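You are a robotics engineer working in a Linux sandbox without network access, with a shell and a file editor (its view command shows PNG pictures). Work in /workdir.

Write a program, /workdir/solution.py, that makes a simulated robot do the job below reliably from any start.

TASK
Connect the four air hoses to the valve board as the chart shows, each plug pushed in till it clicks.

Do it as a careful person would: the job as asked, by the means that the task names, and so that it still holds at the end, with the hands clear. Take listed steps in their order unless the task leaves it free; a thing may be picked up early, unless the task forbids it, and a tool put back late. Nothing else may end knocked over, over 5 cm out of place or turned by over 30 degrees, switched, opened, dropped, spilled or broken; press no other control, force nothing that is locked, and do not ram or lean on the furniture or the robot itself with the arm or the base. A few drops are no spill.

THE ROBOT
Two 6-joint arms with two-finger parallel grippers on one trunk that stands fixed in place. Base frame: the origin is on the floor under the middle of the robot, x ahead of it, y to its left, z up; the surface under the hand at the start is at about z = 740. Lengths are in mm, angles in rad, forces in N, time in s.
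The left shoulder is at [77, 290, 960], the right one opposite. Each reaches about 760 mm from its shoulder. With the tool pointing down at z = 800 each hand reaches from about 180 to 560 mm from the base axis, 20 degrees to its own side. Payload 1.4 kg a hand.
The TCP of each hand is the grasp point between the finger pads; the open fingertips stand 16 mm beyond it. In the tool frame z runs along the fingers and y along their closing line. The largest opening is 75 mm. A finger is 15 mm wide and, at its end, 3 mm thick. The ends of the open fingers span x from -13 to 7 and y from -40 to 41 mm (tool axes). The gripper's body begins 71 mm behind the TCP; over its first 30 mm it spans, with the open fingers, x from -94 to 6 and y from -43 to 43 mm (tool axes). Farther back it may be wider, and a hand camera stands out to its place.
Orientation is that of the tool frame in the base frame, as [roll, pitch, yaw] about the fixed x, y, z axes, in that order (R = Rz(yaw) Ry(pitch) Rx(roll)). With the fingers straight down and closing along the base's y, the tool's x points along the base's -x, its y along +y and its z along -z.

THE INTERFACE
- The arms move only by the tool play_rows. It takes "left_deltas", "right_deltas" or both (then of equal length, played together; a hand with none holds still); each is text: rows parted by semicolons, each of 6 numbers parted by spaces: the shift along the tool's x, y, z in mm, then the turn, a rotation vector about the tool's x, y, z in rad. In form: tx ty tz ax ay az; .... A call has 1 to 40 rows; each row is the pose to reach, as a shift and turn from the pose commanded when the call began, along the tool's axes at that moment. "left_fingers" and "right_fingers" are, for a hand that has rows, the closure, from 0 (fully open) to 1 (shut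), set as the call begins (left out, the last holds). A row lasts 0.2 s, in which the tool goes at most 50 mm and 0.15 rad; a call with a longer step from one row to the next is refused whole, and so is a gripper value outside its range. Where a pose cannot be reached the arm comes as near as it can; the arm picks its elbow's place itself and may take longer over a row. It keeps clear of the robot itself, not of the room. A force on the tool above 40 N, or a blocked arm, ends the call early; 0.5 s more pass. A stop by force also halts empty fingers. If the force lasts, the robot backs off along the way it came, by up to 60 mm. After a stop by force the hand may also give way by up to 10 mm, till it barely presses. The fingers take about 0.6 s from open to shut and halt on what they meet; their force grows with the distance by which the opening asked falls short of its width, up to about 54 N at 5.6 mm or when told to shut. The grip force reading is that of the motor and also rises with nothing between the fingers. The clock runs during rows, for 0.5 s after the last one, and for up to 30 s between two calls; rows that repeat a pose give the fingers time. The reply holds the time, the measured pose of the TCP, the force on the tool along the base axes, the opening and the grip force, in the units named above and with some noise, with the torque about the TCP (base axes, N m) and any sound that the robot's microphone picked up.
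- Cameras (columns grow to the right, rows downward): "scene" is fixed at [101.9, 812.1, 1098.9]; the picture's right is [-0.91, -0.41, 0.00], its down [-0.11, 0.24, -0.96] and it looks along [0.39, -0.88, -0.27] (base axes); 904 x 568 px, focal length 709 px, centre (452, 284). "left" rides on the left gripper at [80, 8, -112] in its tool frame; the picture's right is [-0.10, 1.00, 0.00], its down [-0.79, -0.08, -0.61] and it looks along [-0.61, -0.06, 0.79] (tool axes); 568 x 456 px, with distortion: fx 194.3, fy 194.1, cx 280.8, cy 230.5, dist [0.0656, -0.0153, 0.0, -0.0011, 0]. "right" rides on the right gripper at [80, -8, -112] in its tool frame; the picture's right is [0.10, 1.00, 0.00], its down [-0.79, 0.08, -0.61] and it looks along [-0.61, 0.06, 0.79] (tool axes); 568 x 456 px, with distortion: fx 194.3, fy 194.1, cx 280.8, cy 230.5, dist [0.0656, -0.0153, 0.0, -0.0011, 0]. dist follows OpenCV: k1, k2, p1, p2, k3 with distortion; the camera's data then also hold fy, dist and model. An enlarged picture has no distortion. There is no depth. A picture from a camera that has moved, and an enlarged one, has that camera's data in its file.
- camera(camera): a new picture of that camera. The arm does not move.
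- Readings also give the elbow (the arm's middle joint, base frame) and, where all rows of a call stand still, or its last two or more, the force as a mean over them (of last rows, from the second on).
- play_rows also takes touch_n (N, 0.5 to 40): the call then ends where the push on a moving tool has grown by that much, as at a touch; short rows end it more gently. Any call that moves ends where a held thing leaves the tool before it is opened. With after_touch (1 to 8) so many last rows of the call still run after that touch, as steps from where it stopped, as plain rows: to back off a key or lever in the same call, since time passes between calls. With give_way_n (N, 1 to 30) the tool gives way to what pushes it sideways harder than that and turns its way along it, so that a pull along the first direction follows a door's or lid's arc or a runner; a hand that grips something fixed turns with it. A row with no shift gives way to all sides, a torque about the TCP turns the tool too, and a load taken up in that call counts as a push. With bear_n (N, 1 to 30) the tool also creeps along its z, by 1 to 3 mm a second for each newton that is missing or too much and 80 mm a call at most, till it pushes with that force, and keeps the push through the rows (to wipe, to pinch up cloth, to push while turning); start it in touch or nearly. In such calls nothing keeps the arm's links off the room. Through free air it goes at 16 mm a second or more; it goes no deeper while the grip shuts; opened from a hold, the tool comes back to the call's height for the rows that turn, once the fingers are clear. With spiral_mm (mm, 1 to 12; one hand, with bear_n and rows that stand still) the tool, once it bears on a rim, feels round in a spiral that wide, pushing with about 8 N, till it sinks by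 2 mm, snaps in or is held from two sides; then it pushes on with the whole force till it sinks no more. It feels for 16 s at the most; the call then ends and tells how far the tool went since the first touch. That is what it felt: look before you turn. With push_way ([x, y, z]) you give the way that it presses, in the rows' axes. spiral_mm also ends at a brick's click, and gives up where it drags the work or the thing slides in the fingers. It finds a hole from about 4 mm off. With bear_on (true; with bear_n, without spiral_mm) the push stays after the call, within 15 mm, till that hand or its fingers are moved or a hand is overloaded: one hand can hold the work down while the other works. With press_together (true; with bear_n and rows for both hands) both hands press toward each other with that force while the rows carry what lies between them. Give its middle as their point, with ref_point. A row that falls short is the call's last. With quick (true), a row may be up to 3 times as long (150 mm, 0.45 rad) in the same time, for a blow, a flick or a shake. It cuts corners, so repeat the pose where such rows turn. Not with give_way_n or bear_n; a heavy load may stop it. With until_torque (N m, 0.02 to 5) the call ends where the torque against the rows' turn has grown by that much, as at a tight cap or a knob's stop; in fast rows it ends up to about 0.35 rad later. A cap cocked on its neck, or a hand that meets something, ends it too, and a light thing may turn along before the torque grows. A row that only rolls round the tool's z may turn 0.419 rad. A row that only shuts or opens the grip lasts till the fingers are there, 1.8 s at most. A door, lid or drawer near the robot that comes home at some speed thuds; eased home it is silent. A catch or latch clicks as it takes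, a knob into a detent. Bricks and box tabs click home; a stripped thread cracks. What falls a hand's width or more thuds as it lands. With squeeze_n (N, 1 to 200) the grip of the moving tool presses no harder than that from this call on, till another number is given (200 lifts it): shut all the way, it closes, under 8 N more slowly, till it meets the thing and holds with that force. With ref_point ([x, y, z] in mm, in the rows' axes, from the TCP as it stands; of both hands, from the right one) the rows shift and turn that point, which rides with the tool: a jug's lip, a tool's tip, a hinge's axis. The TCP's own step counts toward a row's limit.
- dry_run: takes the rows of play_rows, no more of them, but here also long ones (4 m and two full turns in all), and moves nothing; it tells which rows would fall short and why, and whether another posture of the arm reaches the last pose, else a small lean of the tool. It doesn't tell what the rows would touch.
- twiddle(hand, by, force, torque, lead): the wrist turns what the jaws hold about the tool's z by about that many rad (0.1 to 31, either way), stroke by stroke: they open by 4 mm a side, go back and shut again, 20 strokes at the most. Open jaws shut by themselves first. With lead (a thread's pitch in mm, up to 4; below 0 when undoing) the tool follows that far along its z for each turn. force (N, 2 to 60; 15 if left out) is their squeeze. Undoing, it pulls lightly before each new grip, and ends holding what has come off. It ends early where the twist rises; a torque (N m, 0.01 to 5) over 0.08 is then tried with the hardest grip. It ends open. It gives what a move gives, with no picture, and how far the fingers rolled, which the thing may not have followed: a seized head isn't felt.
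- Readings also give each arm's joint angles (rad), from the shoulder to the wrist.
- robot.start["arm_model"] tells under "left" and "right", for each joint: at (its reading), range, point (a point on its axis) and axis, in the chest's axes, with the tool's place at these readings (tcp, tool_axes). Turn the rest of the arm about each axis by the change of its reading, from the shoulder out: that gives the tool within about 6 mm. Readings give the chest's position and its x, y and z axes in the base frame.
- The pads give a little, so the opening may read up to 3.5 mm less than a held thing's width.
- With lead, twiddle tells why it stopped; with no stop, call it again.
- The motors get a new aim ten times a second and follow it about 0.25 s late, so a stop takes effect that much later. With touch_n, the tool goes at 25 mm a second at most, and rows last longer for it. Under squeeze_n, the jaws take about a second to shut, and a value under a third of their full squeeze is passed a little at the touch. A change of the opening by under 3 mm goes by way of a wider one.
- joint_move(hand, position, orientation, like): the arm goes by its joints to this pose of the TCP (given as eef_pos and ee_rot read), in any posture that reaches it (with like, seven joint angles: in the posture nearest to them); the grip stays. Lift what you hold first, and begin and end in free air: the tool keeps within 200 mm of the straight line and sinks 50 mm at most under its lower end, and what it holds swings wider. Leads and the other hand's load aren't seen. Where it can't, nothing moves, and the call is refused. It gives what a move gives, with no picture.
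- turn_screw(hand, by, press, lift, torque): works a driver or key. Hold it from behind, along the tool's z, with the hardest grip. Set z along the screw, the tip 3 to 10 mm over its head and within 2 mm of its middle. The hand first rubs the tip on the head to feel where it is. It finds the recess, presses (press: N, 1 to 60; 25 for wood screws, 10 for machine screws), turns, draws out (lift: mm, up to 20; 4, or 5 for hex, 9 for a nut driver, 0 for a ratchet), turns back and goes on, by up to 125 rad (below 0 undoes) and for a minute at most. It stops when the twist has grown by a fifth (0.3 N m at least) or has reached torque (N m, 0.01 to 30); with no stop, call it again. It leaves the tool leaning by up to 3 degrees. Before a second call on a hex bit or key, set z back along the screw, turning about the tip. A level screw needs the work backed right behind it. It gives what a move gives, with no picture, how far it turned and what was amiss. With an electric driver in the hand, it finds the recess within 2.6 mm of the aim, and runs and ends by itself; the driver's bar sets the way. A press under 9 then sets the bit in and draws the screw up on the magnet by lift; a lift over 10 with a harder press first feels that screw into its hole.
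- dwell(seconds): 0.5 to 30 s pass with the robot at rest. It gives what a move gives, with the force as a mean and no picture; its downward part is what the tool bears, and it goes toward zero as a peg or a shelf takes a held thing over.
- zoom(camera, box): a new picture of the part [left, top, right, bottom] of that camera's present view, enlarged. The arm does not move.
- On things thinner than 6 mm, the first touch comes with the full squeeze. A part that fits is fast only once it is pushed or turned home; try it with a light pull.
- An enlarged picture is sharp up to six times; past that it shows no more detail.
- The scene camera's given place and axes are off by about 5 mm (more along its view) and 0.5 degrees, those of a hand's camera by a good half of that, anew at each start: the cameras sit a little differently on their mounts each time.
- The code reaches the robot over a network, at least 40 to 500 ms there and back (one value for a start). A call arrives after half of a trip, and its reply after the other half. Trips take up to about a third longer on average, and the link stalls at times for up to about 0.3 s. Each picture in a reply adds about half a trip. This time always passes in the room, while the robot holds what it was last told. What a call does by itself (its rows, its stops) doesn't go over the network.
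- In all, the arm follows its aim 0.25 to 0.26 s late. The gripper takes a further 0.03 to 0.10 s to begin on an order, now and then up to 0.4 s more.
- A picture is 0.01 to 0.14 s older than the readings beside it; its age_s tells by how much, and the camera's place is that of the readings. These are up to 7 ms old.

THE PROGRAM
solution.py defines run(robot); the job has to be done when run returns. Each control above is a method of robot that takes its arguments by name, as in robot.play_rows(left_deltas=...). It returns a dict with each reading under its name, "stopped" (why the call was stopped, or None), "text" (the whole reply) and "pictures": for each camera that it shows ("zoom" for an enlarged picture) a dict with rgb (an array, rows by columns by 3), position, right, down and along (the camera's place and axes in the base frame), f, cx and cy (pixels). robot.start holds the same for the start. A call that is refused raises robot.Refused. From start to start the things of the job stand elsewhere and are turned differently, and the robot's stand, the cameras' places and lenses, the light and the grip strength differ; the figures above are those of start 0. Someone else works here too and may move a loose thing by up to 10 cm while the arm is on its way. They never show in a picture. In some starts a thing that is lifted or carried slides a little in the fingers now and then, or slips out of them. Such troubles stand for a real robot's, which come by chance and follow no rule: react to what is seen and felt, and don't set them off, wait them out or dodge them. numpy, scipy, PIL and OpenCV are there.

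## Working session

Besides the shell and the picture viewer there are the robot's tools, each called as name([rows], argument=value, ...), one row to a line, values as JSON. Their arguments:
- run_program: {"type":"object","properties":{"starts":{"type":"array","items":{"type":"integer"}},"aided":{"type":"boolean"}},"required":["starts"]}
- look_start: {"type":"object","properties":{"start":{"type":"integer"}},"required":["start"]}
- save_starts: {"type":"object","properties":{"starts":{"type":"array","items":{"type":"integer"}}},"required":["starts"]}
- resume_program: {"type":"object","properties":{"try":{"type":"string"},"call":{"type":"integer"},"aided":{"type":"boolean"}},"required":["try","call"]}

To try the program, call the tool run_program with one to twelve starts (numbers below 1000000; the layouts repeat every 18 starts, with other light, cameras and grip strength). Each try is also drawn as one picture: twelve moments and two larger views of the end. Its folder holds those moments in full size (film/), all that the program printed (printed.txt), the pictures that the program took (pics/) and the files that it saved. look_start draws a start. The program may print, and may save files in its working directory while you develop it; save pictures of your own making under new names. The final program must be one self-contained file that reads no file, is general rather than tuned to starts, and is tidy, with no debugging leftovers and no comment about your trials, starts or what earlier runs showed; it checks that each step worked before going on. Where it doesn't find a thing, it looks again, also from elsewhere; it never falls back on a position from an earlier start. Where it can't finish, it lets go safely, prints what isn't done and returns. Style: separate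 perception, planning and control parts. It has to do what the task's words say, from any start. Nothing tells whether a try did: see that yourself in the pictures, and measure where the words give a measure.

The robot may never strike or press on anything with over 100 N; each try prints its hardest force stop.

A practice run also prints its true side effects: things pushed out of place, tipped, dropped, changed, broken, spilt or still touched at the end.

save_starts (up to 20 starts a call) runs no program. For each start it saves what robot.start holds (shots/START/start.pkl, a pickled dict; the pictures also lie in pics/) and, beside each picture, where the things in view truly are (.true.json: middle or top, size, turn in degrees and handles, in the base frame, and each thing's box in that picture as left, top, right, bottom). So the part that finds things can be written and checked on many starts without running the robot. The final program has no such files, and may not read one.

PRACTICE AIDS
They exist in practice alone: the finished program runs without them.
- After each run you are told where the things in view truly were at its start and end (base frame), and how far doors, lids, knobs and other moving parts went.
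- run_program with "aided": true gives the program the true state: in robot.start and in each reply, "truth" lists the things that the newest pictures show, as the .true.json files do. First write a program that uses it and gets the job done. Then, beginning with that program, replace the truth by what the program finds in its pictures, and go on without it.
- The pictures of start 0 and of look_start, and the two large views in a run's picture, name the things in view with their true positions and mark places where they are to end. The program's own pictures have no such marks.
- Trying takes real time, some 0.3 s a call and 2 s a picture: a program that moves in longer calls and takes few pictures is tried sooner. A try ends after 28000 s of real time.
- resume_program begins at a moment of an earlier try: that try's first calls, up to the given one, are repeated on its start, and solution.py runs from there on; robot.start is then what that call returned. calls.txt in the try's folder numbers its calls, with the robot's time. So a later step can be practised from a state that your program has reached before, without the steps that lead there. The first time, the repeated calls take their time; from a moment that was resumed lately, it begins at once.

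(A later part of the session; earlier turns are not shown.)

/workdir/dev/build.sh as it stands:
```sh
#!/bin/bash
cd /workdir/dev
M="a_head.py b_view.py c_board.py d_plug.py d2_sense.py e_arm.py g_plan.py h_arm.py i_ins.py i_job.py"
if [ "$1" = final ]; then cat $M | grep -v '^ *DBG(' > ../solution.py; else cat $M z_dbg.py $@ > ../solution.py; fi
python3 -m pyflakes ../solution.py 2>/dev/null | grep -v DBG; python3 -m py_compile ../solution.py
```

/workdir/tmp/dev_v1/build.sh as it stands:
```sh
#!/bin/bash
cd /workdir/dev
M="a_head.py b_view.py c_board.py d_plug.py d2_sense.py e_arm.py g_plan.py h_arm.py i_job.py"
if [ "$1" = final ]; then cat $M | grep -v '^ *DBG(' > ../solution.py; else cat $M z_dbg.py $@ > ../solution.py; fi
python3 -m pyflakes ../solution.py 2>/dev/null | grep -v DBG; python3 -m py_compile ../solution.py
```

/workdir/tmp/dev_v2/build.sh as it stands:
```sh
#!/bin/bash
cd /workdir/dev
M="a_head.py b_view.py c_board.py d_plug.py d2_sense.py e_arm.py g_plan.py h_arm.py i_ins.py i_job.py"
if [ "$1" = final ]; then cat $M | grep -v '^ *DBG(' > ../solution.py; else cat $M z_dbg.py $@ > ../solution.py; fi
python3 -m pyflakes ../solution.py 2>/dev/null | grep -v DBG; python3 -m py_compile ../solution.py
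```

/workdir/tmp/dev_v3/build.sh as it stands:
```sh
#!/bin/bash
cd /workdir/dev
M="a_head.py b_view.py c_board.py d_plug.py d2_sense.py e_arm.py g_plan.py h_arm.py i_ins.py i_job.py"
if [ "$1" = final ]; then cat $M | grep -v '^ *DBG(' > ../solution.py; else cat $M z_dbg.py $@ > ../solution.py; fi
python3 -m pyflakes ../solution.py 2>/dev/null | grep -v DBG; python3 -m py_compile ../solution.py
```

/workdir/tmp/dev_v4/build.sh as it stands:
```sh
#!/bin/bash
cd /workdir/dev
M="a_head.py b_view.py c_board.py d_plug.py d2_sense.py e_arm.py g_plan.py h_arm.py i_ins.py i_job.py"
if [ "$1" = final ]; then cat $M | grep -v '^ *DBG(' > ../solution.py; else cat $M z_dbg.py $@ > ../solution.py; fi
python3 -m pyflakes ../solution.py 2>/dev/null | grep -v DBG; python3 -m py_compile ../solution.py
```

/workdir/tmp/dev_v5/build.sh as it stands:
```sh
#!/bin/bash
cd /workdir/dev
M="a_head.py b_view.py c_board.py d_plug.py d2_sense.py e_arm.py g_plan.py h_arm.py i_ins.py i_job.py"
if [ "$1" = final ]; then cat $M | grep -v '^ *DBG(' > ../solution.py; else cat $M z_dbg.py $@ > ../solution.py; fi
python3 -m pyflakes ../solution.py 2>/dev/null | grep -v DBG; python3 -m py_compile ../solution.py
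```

```bash
cd /workdir/dev && cat g_plan.py
```

```text
# ======================================================================================================
# Planning: grips
# ======================================================================================================
@dataclass
class Grip:
    """A way to take a lying plug or stretch: the tool's pose in that part's level frame, and the way in."""
    kind: type
    lean: float
    roll: float
    skew: float
    gap: float
    tool: Pose
    up: np.ndarray
    cost: float

    @property
    def turned_back(self):
        return abs(self.skew) > np.pi / 2

    def straightened(self):
        return make_grip(self.kind, np.degrees(self.lean), 0, 180 * self.turned_back)


LEANS, PLAYS = (38, 33, 43), (9.5, 5.0)
HOVER = 70.0


def make_grip(kind, lean, roll=0, skew=0, play=PLAYS[0], cost=0.0):
    """Angles in degrees: fingers leaning along the part, tipped to its side, and askew to it (shutting turns it)."""
    askew = abs((skew + 90) % 180 - 90)
    cost += (roll / 15) ** 2 + (askew / 17) ** 2 + (PLAYS[0] - play) / 3
    lean, roll, skew, askew = np.radians([lean, roll, skew, askew])
    gap = 2 * kind.radius / np.cos(askew) + 19 * np.tan(askew) + play
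    depth = (kind.height - (gap / 2 + 1) * abs(np.sin(roll))) / np.cos(roll)
    tipped = Pose(np.zeros(3), turn([0, 0, skew]) @ turn([roll, 0, 0]))
    upright = tool_pose([-2.5, 0, -depth], 0, lean)
    return Grip(kind, lean, roll, skew, gap, tipped @ upright.moved(-upright.R @ FINGER_TIP), tipped.R[:, 2], cost)


PLUGGING_GRIPS = [make_grip(Plug, lean, *rest, cost=((lean - LEANS[0]) / 10) ** 2) for lean, *rest in
                  itertools.product(LEANS, (0, 8, -8, 16, -16), (0, 8, -8, 16, -16, 24, -24), PLAYS)]


@functools.lru_cache(maxsize=None)
def laying_grips(kind, turned_back):
    rolls = (0, 10, -10, 18, -18) if kind is Plug else (0, 9, -9)
    return [make_grip(kind, lean, roll, 180 * turned_back + skew, play, abs(lean - 15) / 40)
            for lean, roll, skew, play in itertools.product((0, 15, 28), rolls, (0, 15, -15), PLAYS)]


def hand_points(gap):
    """Points on the outside of the fingers, the gripper's body and the camera, in the tool's frame."""
    front, thickness, z = np.linspace(FINGER_ROOT, FINGER_END, 18).T
    fingers = [np.c_[x, side * (gap / 2 + thickness), z]
               for x in np.linspace(front, FINGER_TIP[0], 3) for side in (-1, 1)]
    body = list(itertools.product(np.linspace(-94, 6, 6), (-43, 43), (-74, -101)))
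    camera = CAMERA_MIDDLE + CAMERA_HALF * np.array(list(itertools.product((-1, 0, 1), repeat=3)))
    return np.concatenate([*fingers, body, camera])


def fixtures(seated):
    """Boxes, as lowest and highest corner, round the board, what stands beside and behind it, and seated plugs."""
    boxes = [((0, -PLATE_HALF, -50), (70, PLATE_HALF, BLOCK_TOP)), ((10, -92, -50), (70, 92, 102)),
             ((PLATE_FRONT, -PLATE_HALF - 8, -50), (80, PLATE_HALF + 8, PLATE_TOP)),
             ((-190, -700, -50), (0, -298, 28)), ((-5, -700, -50), (200, -250, 55)),
             ((55, -700, -50), (300, 700, 120)), ((85, -700, -50), (300, 700, 300))]
    boxes += [((-40, PORT_Y[port] - 9, PORT_Z - 9), (0, PORT_Y[port] + 9, PORT_Z + 9)) for port in seated]
    return np.array(boxes, float)


def clearance(points, boxes):
    """The least distance from each set of points to the boxes; below zero inside one."""
    beyond = np.maximum(boxes[:, 0] - points[..., None, :], points[..., None, :] - boxes[:, 1])
    gaps = np.linalg.norm(np.maximum(beyond, 0), axis=-1) + np.minimum(beyond.max(-1), 0)
    return gaps.min((-1, -2))


def overhang(points):
    """How far points lie in the strip along the table's edges from which a nudge could push a plug off."""
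    return np.maximum(np.maximum(TABLE_FRONT + 22 - points[..., 0], points[..., 1] - TABLE_LEFT + 32), 0)


def finger_room(grip):
    """Points of the room that the fingers pass on their way down and in, in the part's level frame."""
    across = np.linspace(grip.kind.radius + 2.5, grip.gap / 2 + 3, 4)
    heights = np.array([2, 9, 17, 27, 39]) - grip.kind.height
    points = np.array(list(itertools.product((-9, -4, 1, 6, 11), np.r_[across, -across], heights)))
    return points @ turn([0, 0, grip.skew]).T + np.outer(points[:, 2], [*grip.up[:2], 0])


def pinch_risk(part, grips, other):
    """The risk, from 0 to 1, that each grip of a part takes a hose along or lands on a plug, which is half as bad."""
    line = (part.pose.levelled().inverse() @ other.pose)(np.outer(np.linspace(*other.extent, 15), [1, 0, 0]))
    skews, gaps = np.array([(grip.skew, grip.gap) for grip in grips]).T[..., None]
    spots = (line @ [1, 1j, 0]) * np.exp(-1j * skews)
    abreast = np.abs(spots.real - 1) < 7 + 1.1 * other.radius
    inside = np.clip((gaps / 2 + 2.25 + other.radius - np.abs(spots.imag)) / 3, 0, 1)
    return (abreast * inside).max(1) / (2 if isinstance(other, Plug) else 1)


# ======================================================================================================
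# Planning: the next step
# ======================================================================================================
# Where a hose's left plug is laid while the hose waits and when its turn has come; the least y for its right plug then.
WAITING_Y, READY_Y, FREE_Y = 255.0, 310.0, -45.0
OPEN_SPOTS = ((-120.0, 30.0), (-170.0, -50.0), (-170.0, 110.0))
# Costs: of a grip that pinches a second thing or puts a finger through a loop, of carrying a hose past a loop that
# may run round it, of a step that only prepares another, and of a hose out of its turn.
PINCHING, LASSOING, SNAGGING, DETOUR, OUT_OF_TURN = 20.0, 30.0, 18.0, 8.0, 14.0


@dataclass
class Step:
    """Take a plug or a stretch with an arm, and either push it into a port or lay it down at a better place."""
    arm: object
    part: object
    grip: Grip
    cost: float
    port: int = None
    place: Pose = None
    passed: list = ()

    @property
    def grips(self):
        return PLUGGING_GRIPS if self.place is None else laying_grips(self.grip.kind, self.grip.turned_back)

    def tool(self, height):
        """The tool's pose on its way to the grip, `height` short of it."""
        level = self.part.pose.levelled()
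        return (level @ self.grip.tool).moved(level.R @ self.grip.up * height)

    def way_to_port(self, plug):
        """Poses that take the lifted plug before its port, and its hose round the tips of the loops to be passed."""
        way = [plug.moved([min(-70 - plug.p[0], 0), 0, 0])]
        if self.passed:
            side = np.sign(self.passed[0].ends[0] - PORT_Y[self.port])
            spread = np.concatenate([loop.outline.points[:, 1] for loop in self.passed]) * side
            way += [flat_pose(-LOOP_REACH, (spread.max() + 20) * side, 80, 0.55 * side),
                    flat_pose(-LOOP_REACH, (spread.min() - 70) * side, 90, 0.2 * side)]
        return way + [plug_at_port(self.port, -45).moved([0, 0, 30])]


def cheapest(steps):
    return min((step for step in steps if step is not None and np.isfinite(step.cost)), key=lambda step: step.cost,
               default=None)


def dearer(steps, extra):
    return [replace(step, cost=step.cost + extra) for step in steps]


@dataclass
class Hose:
    """The loose plugs of one colour and points along its hose, both from right to left."""
    colour: str
    plugs: list
    points: np.ndarray

    def x_at(self, y):
        return np.interp(y, self.points[:, 1], self.points[:, 0])

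    def falls_short(self, goal):
        """Whether the hose has to be drawn to the left, and its left plug lies well short of the y `goal`."""
        return len(self.plugs) == 2 and self.plugs[0].pose.p[1] < FREE_Y and self.plugs[1].pose.p[1] < goal - 25


class Planner:
    """Chooses the next step from what lies where, what each arm can reach and what has failed so far.

    A finished hose stands out from the board as a loop, under which no plug can be taken.  So the hoses are
    finished one by one, the narrow loops first and from right to left.  Those that have to wait are drawn to the
    left till one plug lies beside all loops, and in their turn till the other lies between the two sides' loops.
    """

    def __init__(self, arms, chart):
        self.arms, self.chart = arms, chart
        self.seated, self.snagged, self.failures, self.moves = set(), set(), [], []
        self.middle = {arm.hand: arm.model.solve(tool_pose([-110, 40 * arm.side, 40], 0, 0.5), arm.chain.zero)[0]
                       for arm in arms}
        self.pushers = {(arm.hand, port) for arm in arms for port in range(len(PORT_Y)) if self.can_push(arm, port)}
        self.first = min(COLOURS, key=lambda colour: (np.ptp(self.ports(colour)), PORT_Y[self.ports(colour)[0]]))

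    def ports(self, colour):
        return [port for port, wanted in enumerate(self.chart) if wanted == colour]

    def open_ports(self, colour):
        return [port for port in self.ports(colour) if port not in self.seated]

    def seated_ports(self, colour):
        return [port for port in self.ports(colour) if port in self.seated]

    def passed_loops(self, plug, port, table):
        """The loops that a hose lies under, and that its plug has to pass on the way to a port."""
        ports = [port, *self.seated_ports(plug.colour)]
        return [loop for loop in table.loops_over(plug.colour) if loop.cuts_off(plug.pose.p[1], ports)]

    def cut_off(self, colour, points, table):
        """Which points are parted from a hose's ports by a loop over it, if it has been caught on something before."""
        loops = table.loops_over(colour) if colour in self.snagged else []
        return np.any([loop.cuts_off(points[..., 1], self.ports(colour)) for loop in loops], 0)

    # What an arm can do
    def reaches(self, arm, poses, margin=0.05):
        q, miss = arm.model.solve(poses, self.middle[arm.hand], margin)
        camera = (arm.chain.tool(q) @ Pose(CAMERA_MIDDLE, np.eye(3))).p
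        return (miss < 1) & ((camera[..., 0] > STAND_FRONT) | (camera[..., 2] > STAND_TOP))

    def can_push(self, arm, port):
        poses = [plug_at_port(port, SEATED_DEPTH + 25) @ make_grip(Plug, lean).tool for lean in LEANS]
        return PORT_Y[port] * arm.side > -100 and self.reaches(arm, stack(poses)).all()

    def pushing_arms(self, colour):
        return [arm for arm in self.arms if any((arm.hand, port) in self.pushers for port in self.open_ports(colour))]

    def grip_costs(self, arm, part, grips, table=None):
        """What speaks against each grip: awkward angles, a narrow pass by the board, and things under the fingers."""
        level = part.pose.levelled()
        tools = level @ stack([grip.tool for grip in grips])
        ups = np.array([grip.up for grip in grips]) @ level.R.T
        hands = np.array([tools[i](hand_points(grip.gap)) for i, grip in enumerate(grips)])
        room = np.min([clearance(hands + height * ups[:, None], fixtures(self.seated))
                       for height in np.linspace(0, HOVER, 4)], 0)
        costs = np.array([grip.cost for grip in grips]) + (np.clip(8 - room, 0, None) / 4) ** 2
        usable = np.flatnonzero(room > 0)
        for height, margin in ((0, 0.05), (HOVER, 0.035)):
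            if len(usable):
                usable = usable[self.reaches(arm, tools.moved(height * ups)[usable], margin)]
        if table is not None and len(usable):
            points = level(np.array([finger_room(grips[i]) for i in usable]))
            costs[usable] += 2.5 * np.sqrt(table.cluttered(points, part).sum(1) / 4)
            costs[usable] += LASSOING * np.clip((6 - table.loop_room(points).min(1)) / 10, 0, 1)
            costs += PINCHING * np.max([pinch_risk(part, grips, other) for other in table.neighbours(part)] or [0], 0)
        return np.where(np.isin(np.arange(len(grips)), usable), costs, np.inf)

    def best_grip(self, arm, part, grips, table=None):
        costs = self.grip_costs(arm, part, grips, table)
        for step in self.failures:
            if step.arm is arm and step.part.colour == part.colour and distance(step.part, part) < 25:
                costs += [1.2 + (grip is step.grip) for grip in grips]
        return grips[costs.argmin()], costs.min()

    def looking_gap(self, step, height, most):
        """How wide the fingers may open, `height` short of a grip, to let the camera see between them."""
        roomy = [gap for gap in np.linspace(step.grip.gap, most, 5)
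                 if clearance(step.tool(height)(hand_points(gap)), fixtures(self.seated)) > 7]
        return max(roomy, default=step.grip.gap)

    # Plugging in
    def first_end_cost(self, plug, port, hose, table):
        """What speaks against beginning a hose with this plug and port: mostly, where its other plug will get to."""
        if self.seated_ports(hose.colour):
            return 0.0
        if len(hose.plugs) < 2:
            return 4.0
        from_left = plug is hose.plugs[-1]
        way = hose.plugs[0 if from_left else -1].pose.p - port_point(port)
        span = np.hypot(*way[:2])
        covered = table.loop_room(port_point(port) + way * min(HOSE_SPAN / span, 1)) < 45
        crossed = way[1] * (PORT_Y[self.ports(hose.colour)].mean() - PORT_Y[port]) < 0
        doubled_back = way[1] * (1 if from_left else -1) > -60
        return max(HOSE_SLACK - span, 0) / 25 + 11.0 * covered + 3.5 * crossed + 5.0 * doubled_back + 2.0 * from_left

    def plugging_steps(self, hose, table):
        for plug, arm in itertools.product(hose.plugs, self.pushing_arms(hose.colour)):
            grip, cost = self.best_grip(arm, plug, PLUGGING_GRIPS, table)
            for port in self.open_ports(hose.colour):
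                if (arm.hand, port) in self.pushers:
                    passed = self.passed_loops(plug, port, table)
                    passing = SNAGGING if hose.colour in self.snagged else 6.0 * (len(hose.plugs) - 1)
                    drawbacks = self.first_end_cost(plug, port, hose, table) + passing * bool(passed)
                    yield Step(arm, plug, grip, cost + drawbacks, port=port, passed=passed)

    # Moving things on the table
    def edge_risks(self, part, places, table):
        """How near to an edge each place brings the part's own plug, and those of loose hoses that may be dragged."""
        shifts, touching = places.p - part.pose.p, table.touching(part.colour)
        risks = [overhang(places.p)]
        for plug in table.plugs:
            if plug.colour == part.colour and distance(plug, part) < HOSE_LENGTH / 2:
                risks.append(overhang(plug.pose.p + shifts))
            elif plug.colour in touching and not self.seated_ports(plug.colour):
                risks.append(overhang(plug.pose.p + shifts * [0, 1, 0]) - overhang(plug.pose.p))
        return np.max(risks, 0) / 1.5

    def carrying_steps(self, part, places, drawbacks, table):
        snagging = SNAGGING * self.cut_off(part.colour, part.pose.p, table)
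        drawbacks = drawbacks + snagging + self.edge_risks(part, places, table)
        for arm, turned_back in itertools.product(self.arms, (False, True)):
            grip, cost = self.best_grip(arm, part, laying_grips(type(part), turned_back), table)
            if np.isfinite(cost):
                total = np.where(self.reaches(arm, places @ grip.straightened().tool), cost + drawbacks, np.inf)
                yield Step(arm, part, grip, total.min(), place=places[total.argmin()])

    def moving_steps(self, part, places, drawbacks, table):
        """Steps that bring a part to one of the places; where it is hard to take, its hose is taken near it."""
        if not len(drawbacks):
            return []
        steps = list(self.carrying_steps(part, places, drawbacks, table))
        if all(step.cost > min(drawbacks) + 2.5 for step in steps):
            own = [other for other in table.stretches if other.colour == part.colour]
            near = [other for other in own if distance(other, part) > 30 and table.loop_room(other.pose.p) > 8
                    and not self.cut_off(part.colour, other.pose.p, table)]
            for stretch in sorted(near, key=functools.partial(distance, part))[:11:2]:
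                with_part = places @ (part.pose.levelled().inverse() @ stretch.pose)
                steps += self.carrying_steps(stretch, with_part, drawbacks + 1.0 + distance(stretch, part) / 45, table)
        return dearer(steps, 0.8 * self.moves.count(part.colour))

    def handy_places(self, plug, table):
        """Places from which a plug could be taken to its port with ease, and what speaks against each."""
        places = stack([flat_pose(x, y, HEX_FLAT, plug.pose.heading + swing) for x, y, swing in itertools.product(
            (-80, -110, -140, -170), np.arange(-240, 281, 40), np.radians(np.arange(-75, 76, 25)))])
        shift, swing = places.p - plug.pose.p, np.abs(wrap(places.heading - plug.pose.heading))
        plain = places @ make_grip(Plug, LEANS[0]).tool
        handy = np.any([self.reaches(arm, plain, 0.3) for arm in self.pushing_arms(plug.colour)], 0)
        handy &= (np.linalg.norm(shift, axis=1) + 60 * swing > 40) & ~self.cut_off(plug.colour, places.p, table)
        for port in self.seated_ports(plug.colour):
            handy &= np.linalg.norm(places.p - port_point(port), axis=1) < HOSE_SPAN
        around = np.array(list(itertools.product(np.arange(-14, 30, 4), np.arange(-20, 21, 4), (-5, 10, 25))), float)
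        points = places.p[:, None] + around @ np.swapaxes(places.R, 1, 2)
        clutter = table.cluttered(points, plug).sum(1)
        backward = np.clip(-shift @ plug.pose.R[:, 0], 0, None)
        crowding = np.sqrt(clutter / 4) + np.clip(40 - table.loop_room(places.p), 0, 30) / 5
        drawbacks = crowding + np.linalg.norm(shift, axis=1) / 120 + backward / 150 + 0.7 * swing
        return places[handy], drawbacks[handy]

    def clearing_steps(self, plug, table):
        """Steps that take a loose hose or plug, which lies against this plug, a little to the side."""
        level, plain = plug.pose.levelled(), [make_grip(Plug, LEANS[0])]
        against = [other for other in table.neighbours(plug)
                   if self.open_ports(other.colour) and pinch_risk(plug, plain, other)[0] > 0.2]
        if not against:
            return []
        other = min(against, key=functools.partial(distance, plug))
        aside, along = np.copysign(38, level.inverse()(other.pose.p)[1]), np.array([0.0, -25.0, 25.0])
        places = stack([other.pose.levelled().moved(level.R @ [shift, aside, 0]) for shift in along])
        free = (places.p[:, 0] < -25) & (overhang(places.p) == 0)
        return self.moving_steps(other, places[free], np.abs(along[free]) / 50, table)

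    def easing_steps(self, plug, table):
        """Steps after which a plug that is hard to take will be easier to."""
        unhindered = min(self.best_grip(arm, plug, PLUGGING_GRIPS)[1] for arm in self.pushing_arms(plug.colour))
        return (self.moving_steps(plug, *self.handy_places(plug, table), table) +
                dearer(self.clearing_steps(plug, table), min(unhindered, 5.0)))

    def drawing_places(self, hose, others, goal):
        """Places for a hose's left plug up to `goal`, and what speaks against each: other hoses, and falling short."""
        start = hose.plugs[1].pose.p
        x, y = np.transpose(list(itertools.product(np.arange(-190.0, -59, 10), np.arange(goal, start[1] + 20, -25))))
        drawbacks = np.abs(x - start[0]) / 100
        for other in others:
            apart = (x - other.x_at(y)) * np.copysign(1, start[0] - other.x_at(start[1]))
            drawbacks += np.clip(45 - np.abs(apart), 0, None) ** 2 / 500 + 3.5 * (apart < 0)
        places = stack([flat_pose(*spot, HEX_FLAT, np.pi / 2) for spot in zip(x, y)])
        return places, drawbacks - drawbacks.min() + np.sqrt((goal - y) / 12)

    def drawing_delay(self, hose, goal, table):
        """How well a draw can wait.  It comes before the first hose only if it frees that one."""
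        length, touching = goal - hose.plugs[1].pose.p[1], table.touching(hose.colour)
        if any(len(self.seated_ports(colour)) == 1 for colour in COLOURS):
            return 8.0
        if not self.open_ports(self.first):
            return -6.0 - length / 150  # the longest way first, while the others have room to be dragged along
        if self.first not in touching:
            return 12.0
        swept = (length / 100) ** 2 + 2.5 * (len(touching) - 1)
        return -12.0 if table.lies_on(hose.colour, self.first) else swept - 6.0

    def drawing_steps(self, hoses, table):
        """Steps that draw a hose to the left; all the way only the next one, once no other draw could drag it on."""
        waiting = [hose for hose in hoses if hose.colour != self.first]
        behind = {hose.colour for hose in waiting if hose.falls_short(WAITING_Y)}
        for rank, hose in enumerate(waiting):
            goal = WAITING_Y if rank or behind & table.touching(hose.colour) else READY_Y
            if hose.falls_short(goal) and self.moves.count(hose.colour) < 8:
                places, drawbacks = self.drawing_places(hose, [other for other in hoses if other is not hose], goal)
                delay = self.drawing_delay(hose, goal, table)
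                yield from self.moving_steps(hose.plugs[1], places, drawbacks + delay, table)
                yield from dearer(self.clearing_steps(hose.plugs[1], table), DETOUR + delay)

    def saving_steps(self, hoses, table):
        """Steps that take a loose hose's plug away from the table's edge; sooner if another draw may drag it on."""
        to_draw = {hose.colour for hose in hoses if hose.colour != self.first and hose.falls_short(READY_Y)}
        for plug in table.plugs:
            if self.seated_ports(plug.colour) or self.moves.count(plug.colour) > 9:
                continue
            x, y, _ = plug.pose.p
            spare = 25.0 * bool(to_draw & table.touching(plug.colour))
            if overhang(plug.pose.p + [0, spare, 0]) > 6:
                place = flat_pose(max(x, TABLE_FRONT + 40), min(y, READY_Y - 10 - spare), HEX_FLAT, plug.pose.heading)
                yield from self.moving_steps(plug, stack([place]), np.array([-14.0]), table)

    def fetching_steps(self, colour, table):
        """Steps that pull in the far end of a hose whose plug isn't to be seen; urgent if the hose could fall."""
        plugs = [plug for plug in table.plugs if plug.colour == colour]
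        stretches = [stretch for stretch in table.stretches if stretch.colour == colour]
        if len(plugs) == len(self.open_ports(colour)) or not stretches:
            return []
        spot = np.array([*OPEN_SPOTS[self.moves.count(colour) % len(OPEN_SPOTS)], HOSE_RADIUS])
        anchor = [*(plug.pose.p for plug in plugs), *map(port_point, self.seated_ports(colour)), spot][0]
        stretches.sort(key=lambda stretch: -np.linalg.norm(stretch.pose.p - anchor))
        seen = (stretches[0].pose.p - anchor) * [1, 1, 0]
        unseen = np.clip(HOSE_LENGTH - np.linalg.norm(seen), 0, 150)
        falling = not self.seated_ports(colour) and overhang(anchor + seen + unseen * unit(seen)) > 15
        part = [*plugs, stretches[min(4, len(stretches) - 1)]][0]
        pull = -(unseen + 50) * unit(seen) if plugs else 130 * unit(spot - part.pose.p)
        ends = np.clip((part.pose.p + np.outer([1.0, 0.8, 0.6], pull))[:, :2], [-190, -230], [-55, READY_Y])
        places = stack([flat_pose(*end, part.height, part.pose.heading) for end in ends])
        useful = np.linalg.norm(places.p - part.pose.p, axis=1) > 25
        return self.moving_steps(part, places[useful], np.arange(3.0)[useful] - (PINCHING + 8) * falling, table)

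    # The choice
    def hoses(self, table):
        """The unfinished hoses in the order in which they are to be connected."""
        def turn_to_come(hose):
            ports = self.ports(hose.colour)
            narrow = np.ptp(ports) == 1
            return len(self.open_ports(hose.colour)), not narrow, PORT_Y[ports[0]] if narrow else -hose.x_at(FREE_Y)

        plugs = sorted(table.plugs, key=lambda plug: plug.pose.p[1])
        hoses = [Hose(colour, [plug for plug in plugs if plug.colour == colour], table.line(colour))
                 for colour in COLOURS]
        return sorted((hose for hose in hoses if hose.plugs), key=turn_to_come)

    def next_step(self, table):
        hoses = self.hoses(table)
        best = cheapest([*self.saving_steps(hoses, table), *self.drawing_steps(hoses, table),
                         *(step for colour in COLOURS for step in self.fetching_steps(colour, table))])
        for rank, hose in enumerate(hoses):
            if best is not None and best.cost < OUT_OF_TURN * rank:
                break
            steps = list(self.plugging_steps(hose, table))
            if all(step.cost > DETOUR for step in steps):
                for plug in hose.plugs:
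                    outlook = min(self.first_end_cost(plug, port, hose, table) for port in self.open_ports(hose.colour))
                    steps += dearer(self.easing_steps(plug, table), DETOUR + outlook)
            best = cheapest([best, *dearer(steps, OUT_OF_TURN * rank)])
        return best
```

```bash
cd /workdir/dev && cat h_arm.py i_ins.py i_job.py
```

```text
# ======================================================================================================
# Control: one arm
# ======================================================================================================
SHAKE = np.array([1.9, -1.7, 1.5, -1.3, 1.1, -0.9, 0.7, -0.5, 0, 0])
SHAKE_SIGNS = np.array(list(itertools.product((1, -1), repeat=6)))
MOST_BIAS = np.array([0.03, 0.03, 0.03, 0.1, 0.1, 0.1])
HELD_GAPS = {Plug: (11.5, 17.8), Stretch: (0.9, 7.0)}


class Setback(Exception):
    """A step went wrong; the job goes on from a new look at the table."""


class Snag(Setback):
    """A carried hose, or the hand, is caught on something."""


def require(condition, trouble, kind=Setback):
    if not condition:
        raise kind(trouble)


class Link:
    """The robot's controls, with the newest readings, the clicks heard so far and the motors' aims where known."""

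    def __init__(self, robot):
        self.robot, self.readings, self.clicks, self.aims = robot, robot.start, 0, {}

    def call(self, control, **arguments):
        try:
            reply = getattr(self.robot, control)(**arguments)
        except self.robot.Refused as refusal:
            raise Setback(f"the robot refused {control} ({refusal})") from refusal
        heard = " ".join(line for line in reply["text"].splitlines() if line.startswith("heard"))
        self.clicks += "snap" in heard or "click" in heard
        if "left_eef_pos" in reply:
            self.readings = reply
        if reply["stopped"] or "out of reach" in reply["text"]:
            self.aims.clear()  # when the robot ends a call early, it changes the aims of both arms
        return reply


class Arm:
    """Moves one arm to true poses in the board's frame, making up for its soft joints and their friction."""

    def __init__(self, link, hand):
        start = link.robot.start
        self.link, self.hand, self.side = link, hand, 1 if hand == "left" else -1
        self.chain = Chain(start, hand)
        self.lens = start["pictures"][hand]
        self.model = Calibration(self.chain, read_pose(start, hand).inverse() @ camera_pose(self.lens))
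        self.aim_is_sure, self.bias, self.tint = False, np.zeros(6), None

    @property
    def aim(self):
        return self.link.aims.get(self.hand)

    def reading(self, name):
        return self.link.readings[f"{self.hand}_{name}"]

    def posture(self, tool=None):
        """The joint readings, made finer by the tool's pose, which is given to more digits."""
        tool = tool or read_pose(self.link.readings, self.hand)
        return self.chain.solve(tool, np.array(self.reading("joint angles"))[JOINTS])[0]

    @property
    def tool(self):
        return self.model.tool(self.posture())

    def holds(self, kind):
        low, high = HELD_GAPS[kind]
        return low < self.reading("finger_gap") < high

    @property
    def holds_something(self):
        return self.reading("finger_gap") > HELD_GAPS[Stretch][0] and self.reading("gripper_force") > 10

    def look(self, point, zoom):
        """An enlarged picture about `point`, placed by the calibration, and the posture it was taken in."""
        size = np.array(self.lens["rgb"].shape[1::-1])
        x, y, depth = self.model.camera(self.posture()).inverse()(point)
        flat = np.array([x, y]) / max(depth, 1.0)
        radial = min(flat @ flat, 2.5)
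        bulge = 1 + np.dot(self.lens["dist"][:2], [radial, radial ** 2]) if "dist" in self.lens else 1
        half = size / zoom / 2
        middle = np.clip(flat * bulge * self.lens["f"] + [self.lens["cx"], self.lens["cy"]], half, size - half)
        box = [int(round(edge)) for edge in (*(middle - half), *(middle + half))]
        picture = self.link.call("zoom", camera=self.hand, box=box)["pictures"]["zoom"]
        q = self.posture(camera_pose(picture) @ self.model.mount.inverse())
        return View(picture["rgb"], self.model.camera(q), picture["f"], np.array([picture["cx"], picture["cy"]])), q

    def sight(self, point, zoom):
        view = self.look(point, zoom)[0]
        return Sight(view, Colours(view.rgb, self.tint), view.f / np.linalg.norm(view.camera.p - point))

    def take_aim(self):
        """Make the motors' aim known by setting it to where the arm is."""
        aim = np.clip(self.posture(), *self.chain.bounds(0.02))
        pose = self.chain.tool(aim)
        self.aim_is_sure = False
        with contextlib.suppress(Setback):
            reply = self.link.call("joint_move", hand=self.hand, position=pose.p.tolist(),
                                   orientation=Rotation.from_matrix(pose.R).as_euler("xyz").tolist(),
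                                   like=np.insert(aim, 2, 0).tolist())
            self.aim_is_sure = not reply["stopped"]
        self.link.aims[self.hand] = aim

    def play(self, aims, gap=None):
        """Lead the motors through these joint aims, a row each; False if the robot ended the call early."""
        if self.aim is None:
            self.take_aim()
        path = [self.aim]
        for aim in np.clip(aims, *self.chain.bounds(0.005)):
            step = self.chain.tool(path[-1]).step_to(self.chain.tool(aim))
            parts = int(max(np.linalg.norm(step[:3]) / 44, np.linalg.norm(step[3:]) / 0.135)) + 1
            path += list(np.linspace(path[-1], aim, parts + 1)[1:])
        fingers = {} if gap is None else {self.hand + "_fingers": 1 - gap / FULL_GAP}
        for first in range(1, len(path), 40):
            part = np.array(path[first:first + 40])
            rows = self.chain.tool(self.aim).inverse() @ self.chain.tool(part)
            text = "; ".join(" ".join(f"{value:.5f}" for value in row) for row in np.c_[rows.p, turn_of(rows.R)])
            self.link.call("play_rows", **{self.hand + "_deltas": text}, **fingers)
            if self.aim is None:
                return False
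            self.link.aims[self.hand] = part[-1]
        return True

    def set_gap(self, gap):
        """Open or shut the fingers; a stop halts them, so they are told a second time after one."""
        for _ in range(2):
            if self.play([self.posture() if self.aim is None else self.aim] * 6, gap):
                return

    def leading(self, postures):
        """Aims for these postures, each leading by as much as friction holds its joint back."""
        before = self.posture()
        lag = self.chain.friction(postures[-1])
        lead = np.zeros(6) if self.aim is None else np.clip(self.aim - self.bias - before, *lag)
        aims = []
        for change, posture in zip(np.diff([before, *postures], axis=0), postures):
            lead = np.clip(lead + 14 * change, *lag)
            aims.append(posture + lead + self.bias)
        return np.array(aims)

    def move(self, *poses, step=35.0, gap=None):
        """Go along straight lines through `poses`; False if they are out of reach or the robot stopped."""
        q = self.posture()
        here, postures = self.model.tool(q), []
        for pose in poses:
            way = here.step_to(pose)
            parts = int(max(np.linalg.norm(way[:3]), 290 * np.linalg.norm(way[3:])) / step) + 1
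            for share in np.arange(1, parts + 1) / parts:
                q, miss = self.model.solve(here.changed(way * share), q)
                if miss > 30:
                    return False
                postures.append(q)
            here = pose
        return self.play(self.leading(postures + postures[-1:] * 2), gap)

    def travel(self, pose, height=115.0, **options):
        """Go to `pose` by way of a height at which the fingers pass over everything."""
        for _ in range(2):
            ends = [end.moved([0, 0, height - end.p[2]]) for end in (self.tool, pose) if end.p[2] < height - 5]
            if self.move(*ends, pose, **options):
                return True
        return False

    def swing_to(self, pose, height=130.0):
        """Rise as far as the arm can, then go to `pose` by the joints: for where no straight way is within reach."""
        raised = self.model.solve(self.tool.moved([0, 0, max(height - self.tool.p[2], 0)]), self.posture())[0]
        return self.play([raised]) and self.play(np.linspace(raised, self.model.solve(pose, self.chain.zero)[0], 30))

    def steady(self, pose, point, within, gap=None):
        """Shake the joints free of their friction about `pose`, and make up for the load that holds them off it.

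        The joints swing against each other so that `point` of the tool moves little.  That goes on till the point
        is no farther off than `within`, or three times.
        """
        q = self.model.solve(pose, self.posture())[0]
        low, high = self.chain.friction(q)
        swings = SHAKE_SIGNS * (high - low) / 2
        shifts = swings @ self.chain.jacobian(q, point)[:3].T
        swing = swings[np.argmin(np.linalg.norm(shifts, axis=1) - 0.1 * shifts[:, 2])]
        for _ in range(3):
            if not self.play(q + self.bias + (low + high) / 2 + np.outer(SHAKE, swing), gap):
                return False
            self.bias = np.clip(self.bias + 0.9 * (q - self.posture()), -MOST_BIAS, MOST_BIAS)
            if np.linalg.norm(pose(point) - self.tool(point)) < within:
                break
        return True

    def relax(self, share=0.0):
        """Push or pull with only this share of the present force."""
        q = self.posture()
        self.play([q if self.aim is None else q + share * (self.aim - q)])

    def push_lead(self, q, point):
        """By how much the aims have to lead for a point of the tool to push towards the board with one newton."""
        return self.chain.jacobian(q, point)[:3].T @ self.model.board().R[:, 0] / STIFFNESS

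    def press(self, pose, point, forces):
        """Hold `pose` while a point of the tool pushes towards the board with one force after the other."""
        q = self.model.solve(pose, self.posture())[0]
        return self.play(q + self.bias + np.outer(forces, self.push_lead(q, point)))

    def rub(self, poses, point, force, sway):
        """Go through `poses`, pushing towards the board and swaying the wrist from side to side."""
        postures = self.model.solve(stack(poses), self.posture())[0]
        forces = force * np.minimum(np.arange(1, len(poses) + 1) / 2, 1)
        aims = self.leading(postures) + np.outer(forces, self.push_lead(postures[0], point))
        aims[:, WRIST_YAW] += sway * np.resize([0, 1, 0, -1], len(poses))
        return self.play(aims)


# ======================================================================================================
# Control: a plug into its port
# ======================================================================================================
HELD_SPREAD = (15.0, 3.0, 10.0, 0.55, 0.5, 0.06)
# The pin is rubbed down and up over the face to find the mouth: between these heights, and along one line after the
# other.  The lines are given towards the arm's own side, to which the arm yields when it pushes.
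TOUCH_HEIGHT, SWEEP_ENDS, SWEEP_STEP = 4.5, (-7.5, 8.0), 0.67
SWEEP_LINES, RUB_DRIFT = (1.7, 1.7, 3.5, 3.5, -0.1, -0.1), -1.6
RUB_FORCE, RUB_SWAY, ENTRY_FORCE, PUSH_FORCES = 4.0, 0.065, 13.0, (24.0, 28.0, 32.0, 32.0)
ENTERED_DEPTH, LATCH_TRAVEL, MOST_ASIDE = 2.6, 3.5, 20.0


def upright_tool(plug, held):
    """The tool's pose that puts the held plug on the axis of `plug`, with the fingers closing level."""
    side = plug.R.T @ (plug @ held.inverse()).R[:, 1]
    return plug @ Pose(np.zeros(3), turn([-np.arctan(side[2] / side[1]), 0, 0])) @ held.inverse()


class Insertion:
    """Lines a held plug up by sight, finds the port's mouth by touch and pushes the plug home.

    `held` is the plug's pose in the tool's frame, and `offset` is where sight and touch have found the mouth to
    be, from where the calibration has it.
    """

    def __init__(self, arm, port, colour, held):
        self.arm, self.port, self.colour = arm, port, colour
        self.held = held
        self.offset, self.clicks = np.zeros(3), arm.link.clicks

    @property
    def pin(self):
        return self.held(PIN_TIP)

    @property
    def tip(self):
        """The pin's tip, from the middle of the mouth."""
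        return self.arm.tool(self.pin) - port_point(self.port) - self.offset

    @property
    def clicked(self):
        return self.arm.link.clicks > self.clicks

    def tool_at(self, depth, across=0.0, height=0.0):
        return upright_tool(plug_at_port(self.port, depth).moved(self.offset + [0, across, height]), self.held)

    def finger_room(self):
        return clearance(self.tool_at(SEATED_DEPTH)(hand_points(2 * HEX_CORNER)), fixtures(()))

    def check(self, moved):
        require(self.arm.holds(Plug), f"the {self.colour} plug slipped out")
        require(moved, f"the {self.colour} plug's way to {PORT_NAMES[self.port]} is barred")
        require(abs(self.tip[1]) < MOST_ASIDE, f"the {self.colour} plug is held back on its way", Snag)

    def look(self):
        """See how the plug sits in the fingers and where the mouth is."""
        sight = self.arm.sight(self.arm.tool(self.held([20, 0, 3])), 5.0)
        in_hand = replace(sight, view=sight.view.seen_from(self.arm.model.seat()))
        plug = search_plug(in_hand, self.colour, self.held, HELD_SPREAD)
        DBG('held', plug, self.held)
        require(plug.quality > SURE_QUALITY, f"the {self.colour} plug sits badly in the fingers")
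        mouth = locate_port(sight.view, self.port)
        DBG('mouth', mouth if mouth is None else mouth - port_point(self.port))
        if mouth is not None and np.linalg.norm(mouth - port_point(self.port)) < 5.5:
            self.offset[1:] = (mouth - port_point(self.port))[1:]
        moved = np.linalg.norm(plug.pose(PIN_TIP) - self.pin)
        self.held = plug.pose
        return moved

    def line_up(self, height):
        """Bring the pin's tip to rest on the face, `height` above the mouth, and take the face's depth from that."""
        across = (SWEEP_LINES[0] - RUB_DRIFT / 2) * self.arm.side
        for _ in range(3):
            pose = self.tool_at(-13, 0, 3)
            self.check(self.arm.move(pose, step=7.0) and self.arm.steady(pose, self.pin, 3.0))
            if self.look() < 9:
                break
        pose = self.tool_at(-6, across, height)
        self.check(self.arm.move(pose, step=5.0) and self.arm.steady(pose, self.pin, 2.5))
        DBG('tip', self, 'steady')
        for _ in range(3):
            self.check(self.arm.rub([self.tool_at(2, across, height)] * 4, self.pin, RUB_FORCE, 0.0))
            DBG('tip', self, 'touch')
            depth = self.tip[0]
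            self.offset[0] += depth
            if depth < 6:
                break
        DBG('room', self.finger_room(), self.offset)
        require(self.finger_room() > -5, f"the {self.colour} plug has slid too far into the fingers")

    def shove(self, force, lean=0.0):
        """Push along the plug for a moment, and ease off again."""
        _, across, height = self.tip
        pose = self.tool_at(4 + 0.4 * force, across, height)
        pivot = Pose(pose(self.held.p), np.eye(3))
        pose = pivot @ Pose(np.zeros(3), turn([0, -lean, 0])) @ pivot.inverse() @ pose
        pushed = self.arm.press(pose, self.pin, [force, force, force, 3.0, 3.0])
        DBG('tip', self, f'shove {force}')
        return pushed

    def seek(self):
        """Rub the pin over the face till it sinks into the mouth; True if it did."""
        height, drift = TOUCH_HEIGHT, RUB_DRIFT * self.arm.side
        for line, end in zip(np.multiply(SWEEP_LINES, self.arm.side), itertools.cycle(SWEEP_ENDS)):
            heights = np.linspace(height, end, int(abs(end - height) / SWEEP_STEP) + 1)
            poses = [self.tool_at(1, line - drift, height) for height in heights]
            self.check(self.arm.rub(poses, self.pin, RUB_FORCE, RUB_SWAY))
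            DBG('tip', self, f'rub {line:.1f} {drift:.1f}')
            height, drift = end, np.clip(drift + 0.7 * (self.tip[1] - line), -7, 7)
            self.shove(ENTRY_FORCE)
            if self.clicked or self.tip[0] > ENTERED_DEPTH:
                return True
            self.check(True)
        return False

    def push_home(self):
        """Push, harder each time, till the plug clicks; and once more if it hasn't been felt to go all the way."""
        home = min(self.tip[0] + LATCH_TRAVEL, SEATED_DEPTH - 1.5)
        for count, force in enumerate(PUSH_FORCES):
            if not self.clicked and self.arm.holds(Plug):
                self.shove(force, 0.07 * min(count, 2) * (self.finger_room() < 1.5))
        if self.clicked and self.tip[0] < home and self.arm.holds(Plug):
            self.shove(PUSH_FORCES[0])

    def run(self):
        for attempt in range(4):
            moved = self.arm.move(self.tool_at(-26, 0, 3), step=10.0)
            if attempt and self.arm.holds(Plug) and self.tip[0] > SEATED_DEPTH - 6:
                return  # it doesn't come out again, so it has latched
            self.check(moved)
            self.line_up(TOUCH_HEIGHT + 2 * (attempt % 2))
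            if self.seek():
                self.push_home()
            if self.clicked:
                return
        raise Setback(f"the {self.colour} plug doesn't click into {PORT_NAMES[self.port]}")


# ======================================================================================================
# Control: the job
# ======================================================================================================
# Poses for the left hand (the right one mirrors them): x, y, z of the TCP, heading and lean in degrees.
PARKED = (-200, 390, 240, 0, 0)
BOARD_LOOKS = ((-135, 20, 190, 0, 25), (-135, 20, 190, 0, 45), (-145, 180, 160, -25, 35), (-135, -100, 160, 25, 35),
               (-75, 120, 120, 0, 35), (-75, -60, 120, 0, 35), (-125, -50, 130, 45, 35), (-175, 100, 250, 0, 0),
               (-125, 50, 130, -60, 35))
CHART_LOOKS = ((-125, 20, 290, 0, 52), (-125, 120, 290, 0, 52), (-125, 120, 230, 35, 45), (-125, -20, 230, -45, 45))
TABLE_LOOKS = {"left": ((-190, 170, 240, 0, 0), (-110, 250, 200, 0, 0), (-200, 130, 170, 0, 5)),
               "right": ((-110, 170, 230, 0, 0), (-190, 250, 200, 0, 0), (-120, 130, 170, 0, -5))}
LIFTS = {Plug: 55.0, Stretch: 35.0}
MOST_STEPS = 45


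def posed(arm, x, y, z, heading, lean):
    return tool_pose([x, y * arm.side, z], np.radians(heading) * arm.side, np.radians(lean))


class Job:
    def __init__(self, robot):
        self.link = Link(robot)
        self.arms = [Arm(self.link, hand) for hand in HANDS]
        self.planner = None

    def park(self, arm):
        """Take an arm out of the other one's way; False if it doesn't get there."""
        goal = posed(arm, *PARKED)
        for go in (arm.travel, arm.swing_to, arm.swing_to):
            if go(goal):
                break
        if not arm.aim_is_sure:
            arm.take_aim()
        return np.linalg.norm(arm.tool.p - goal.p) < 60

    # Getting one's bearings
    def calibrate(self, arm):
        """Look at the board from many postures to learn where the arm and its camera truly are."""
        for shift in (0, 40, -40):
            for x, y, *rest in BOARD_LOOKS:
                known = len(arm.model.sightings)
                pose = posed(arm, x, y + shift, *rest) if known else posed(arm, x - 40, y + shift, 220, *rest[1:])
                if not arm.travel(pose, gap=0):
                    continue
                eye = arm.model.camera(arm.posture()).p
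                ahead = eye[1] - 0.5 * eye[0] * np.tan(pose.heading)
                view, q = arm.look([-20, np.clip(ahead, -120, 120), 40], 1.7 if known else 1.4)
                fix = (track_board(view) if known > 3 else None) or find_board(view)
                if fix is not None:
                    arm.model.learn(q, fix)
                    if arm.tint is None:
                        arm.tint = table_tint(fix.view)
            if len(arm.model.sightings) >= 7:
                return
        raise Setback(f"the {arm.hand} hand's camera doesn't find the valve board")

    def find_chart(self, arm):
        for look in CHART_LOOKS:
            arm.travel(posed(arm, *look), gap=0)
            for y, zoom in ((0, 2.3), (70, 2.8), (-70, 2.8)):
                chart = read_chart(arm.sight([190, y, 150], zoom).colours)
                if chart is not None:
                    return chart
        return None

    def prepare(self):
        chart = None
        for arm in self.arms:
            self.park(arm)
        for arm in self.arms:
            self.calibrate(arm)
            chart = chart or self.find_chart(arm)
            self.park(arm)
        require(chart, "the chart can't be read")
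        self.planner = Planner(self.arms, chart)
        print("Chart:", ", ".join(f"{name} {colour}" for name, colour in zip(PORT_NAMES, chart)))

    def survey(self, first_round=0):
        """Look at the table from above with both hands, and again from elsewhere while a plug is missing."""
        table = Table([])
        for look in range(first_round, first_round + 3):
            for arm in self.arms:
                arm.travel(posed(arm, *TABLE_LOOKS[arm.hand][look % 3]), gap=0)
            sights = [arm.sight([-115, y * arm.side, 0], 2.3) for arm in self.arms for y in (200, -130)]
            table.sights += sights
            table.stretches += find_stretches(sights, COLOURS, *TABLE_CORNERS)
            self.planner.seated -= empty_ports(table.sights)
            wanted = {colour: len(self.planner.open_ports(colour)) for colour in COLOURS}
            table.plugs = [plug for colour, count in wanted.items() if count
                           for plug in find_plugs(table.sights, colour, self.planner.seated, count)]
            if len(table.plugs) == sum(wanted.values()):
                break
        table.loops = [find_loop(table.sights, colour, PORT_Y[self.planner.ports(colour)])
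                       for colour in COLOURS if not wanted[colour]]
        return table

    # Handling a plug or a hose
    def look_closely(self, step, zoom):
        """The step's part as a close picture shows it, and that picture."""
        sight = step.arm.sight(step.part.pose.p, zoom)
        seen = find_again(sight, step.part)
        require(seen is not None, f"the {step.part.colour} hose doesn't lie where it did")
        return seen, sight

    def approach(self, step, table):
        """Go over the step's part and choose the grip anew; False if a close look shows it much harder to take."""
        expected = self.planner.best_grip(step.arm, step.part, step.grips, table)[1]
        gap = self.planner.looking_gap(step, HOVER, 48.0)
        require(step.arm.travel(step.tool(HOVER), gap=gap), f"the way to the {step.part.colour} hose is barred")
        seen, sight = self.look_closely(step, 3.2)
        loose = [colour for colour in COLOURS if not self.planner.seated_ports(colour)]
        table.add_close_look(sight, step.part, seen, loose)
        grip, cost = self.planner.best_grip(step.arm, seen, step.grips, table)
        DBG('approach', seen, grip, cost, expected)
        require(np.isfinite(cost), f"the {seen.colour} hose can't be taken as it lies")
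        step.part, step.grip = seen, grip
        return cost < expected + 5 or table.close_looks > 2

    def pick(self, step):
        """Take the step's part and lift it; returns its pose in the tool's frame."""
        arm, grip, colour = step.arm, step.grip, step.part.colour
        gap = self.planner.looking_gap(step, 26, grip.gap + 6)
        require(arm.move(step.tool(26), step=20.0, gap=gap), f"the way to the {colour} hose is barred")
        part = step.part = self.look_closely(step, 4.0)[0]
        DBG('pick', part, grip)
        sink = 3.5 + max(part.pose.p[2] - part.height - 1.5, 0)
        require(arm.steady(step.tool(18), FINGER_TIP, 2.5, grip.gap) and arm.move(step.tool(-sink), step=4.0),
                f"the fingers don't get down to the {colour} hose")
        DBG('down', arm, step.tool(0))
        arm.relax(0.45)
        arm.set_gap(0)
        DBG('shut', arm, step.tool(0))
        require(arm.holds(grip.kind), f"the fingers have no proper hold on the {colour} hose")
        axes = grip.straightened().tool.R.T @ turn([-grip.roll, 0, 0])
        held = Pose(arm.tool.inverse()(part.pose.p) * [1, 0, 1], axes)
        back = part.pose.levelled().R[:, 0] * (-12.0 if step.place is None else 0.0)
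        lifted = arm.move(*(step.tool(height).moved(back) for height in (22, LIFTS[grip.kind])), step=12.0)
        require(lifted and arm.holds(grip.kind), f"the {colour} hose slipped out")
        return held

    def let_go(self, arm):
        """Open the fingers a little and draw them up and back, clear of what they held."""
        arm.bias = np.zeros(6)
        arm.relax()
        arm.set_gap(min(arm.reading("finger_gap") + 12, FULL_GAP))
        tool = arm.tool
        back = min(-45 - tool.p[0], 0)
        arm.move(tool.moved([0.3 * back, 0, 25]), tool.moved([back, 0, max(115 - tool.p[2], 25)]), step=15.0)

    def plug_in(self, step, held):
        arm, colour = step.arm, step.part.colour
        way = [upright_tool(plug, held) for plug in step.way_to_port((arm.tool @ held).levelled())]
        insertion = Insertion(arm, step.port, colour, held)
        insertion.check(arm.move(*way, step=22.0))
        insertion.run()
        self.planner.seated.add(step.port)
        print(f"The {colour} hose has clicked into {PORT_NAMES[step.port]}.")

    def lay_down(self, step, held):
        arm, colour = step.arm, step.part.colour
        tool = upright_tool(step.place, held)
        self.planner.moves.append(colour)
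        moved = arm.move(tool.moved([0, 0, 35]), step=20.0)
        require(arm.holds(step.grip.kind), f"the {colour} hose slipped out")
        require(moved, f"the {colour} hose's way is barred")
        arm.move(tool.moved([0, 0, 1]), step=5.0)
        print(f"The {colour} hose has been moved to make the job easier.")

    def put_back(self, step):
        """Bring whatever the fingers still hold back to where they took it."""
        arm, tool = step.arm, step.arm.tool
        if arm.holds_something and tool(FINGER_TIP)[2] > 12:
            clear = tool.moved([min(-60 - tool.p[0], 0), 0, 0])
            arm.move(clear, clear.moved([0, 0, max(75 - clear.p[2], 0)]), step.tool(45), step.tool(3), step=18.0)

    def take_step(self, step, table):
        """Carry a step out as far as it goes; False if it was given up before anything was touched."""
        other = self.arms[1 - self.arms.index(step.arm)]
        try:
            require(self.park(other), f"the {other.hand} arm doesn't get out of the way")
            if not self.approach(step, table):
                self.park(step.arm)
                return False
            (self.plug_in if step.place is None else self.lay_down)(step, self.pick(step))
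        except Setback as setback:
            print(f"Setback: {setback}.")
            self.planner.failures.append(step)
            if isinstance(setback, Snag):
                self.planner.snagged.add(step.part.colour)
            self.put_back(step)
        self.let_go(step.arm)
        self.park(step.arm)
        return True

    def connect_all(self):
        table, idle = self.survey(), 0
        for _ in range(MOST_STEPS):
            step = self.planner.next_step(table)
            DBG('plan', table, step)
            idle = idle + 1 if step is None else 0
            if len(self.planner.seated) == len(PORT_Y) or idle == 3:
                return
            if step is None or self.take_step(step, table):
                table = self.survey(idle)

    def finish(self):
        for arm in self.arms:
            with contextlib.suppress(Setback):
                if arm.holds_something:
                    self.let_go(arm)
                self.park(arm)
        left = [name for port, name in enumerate(PORT_NAMES) if self.planner is None or port not in self.planner.seated]
        print("Not done: no plug has clicked into " + ", ".join(left) if left else "All four hoses are connected.")


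def run(robot):
    job = Job(robot)
    try:
        job.prepare()
        job.connect_all()
    except Exception as trouble:
        DBG('trace')
        print(f"Stopping: {trouble}.")
    job.finish()
```

```bash
cd /workdir/dev && ./build.sh && df -h /workdir | tail -1 && du -sh /workdir/runs
```

```text
/dev/vda        252G   10G   72G  13% /
7.5G	/workdir/runs
```

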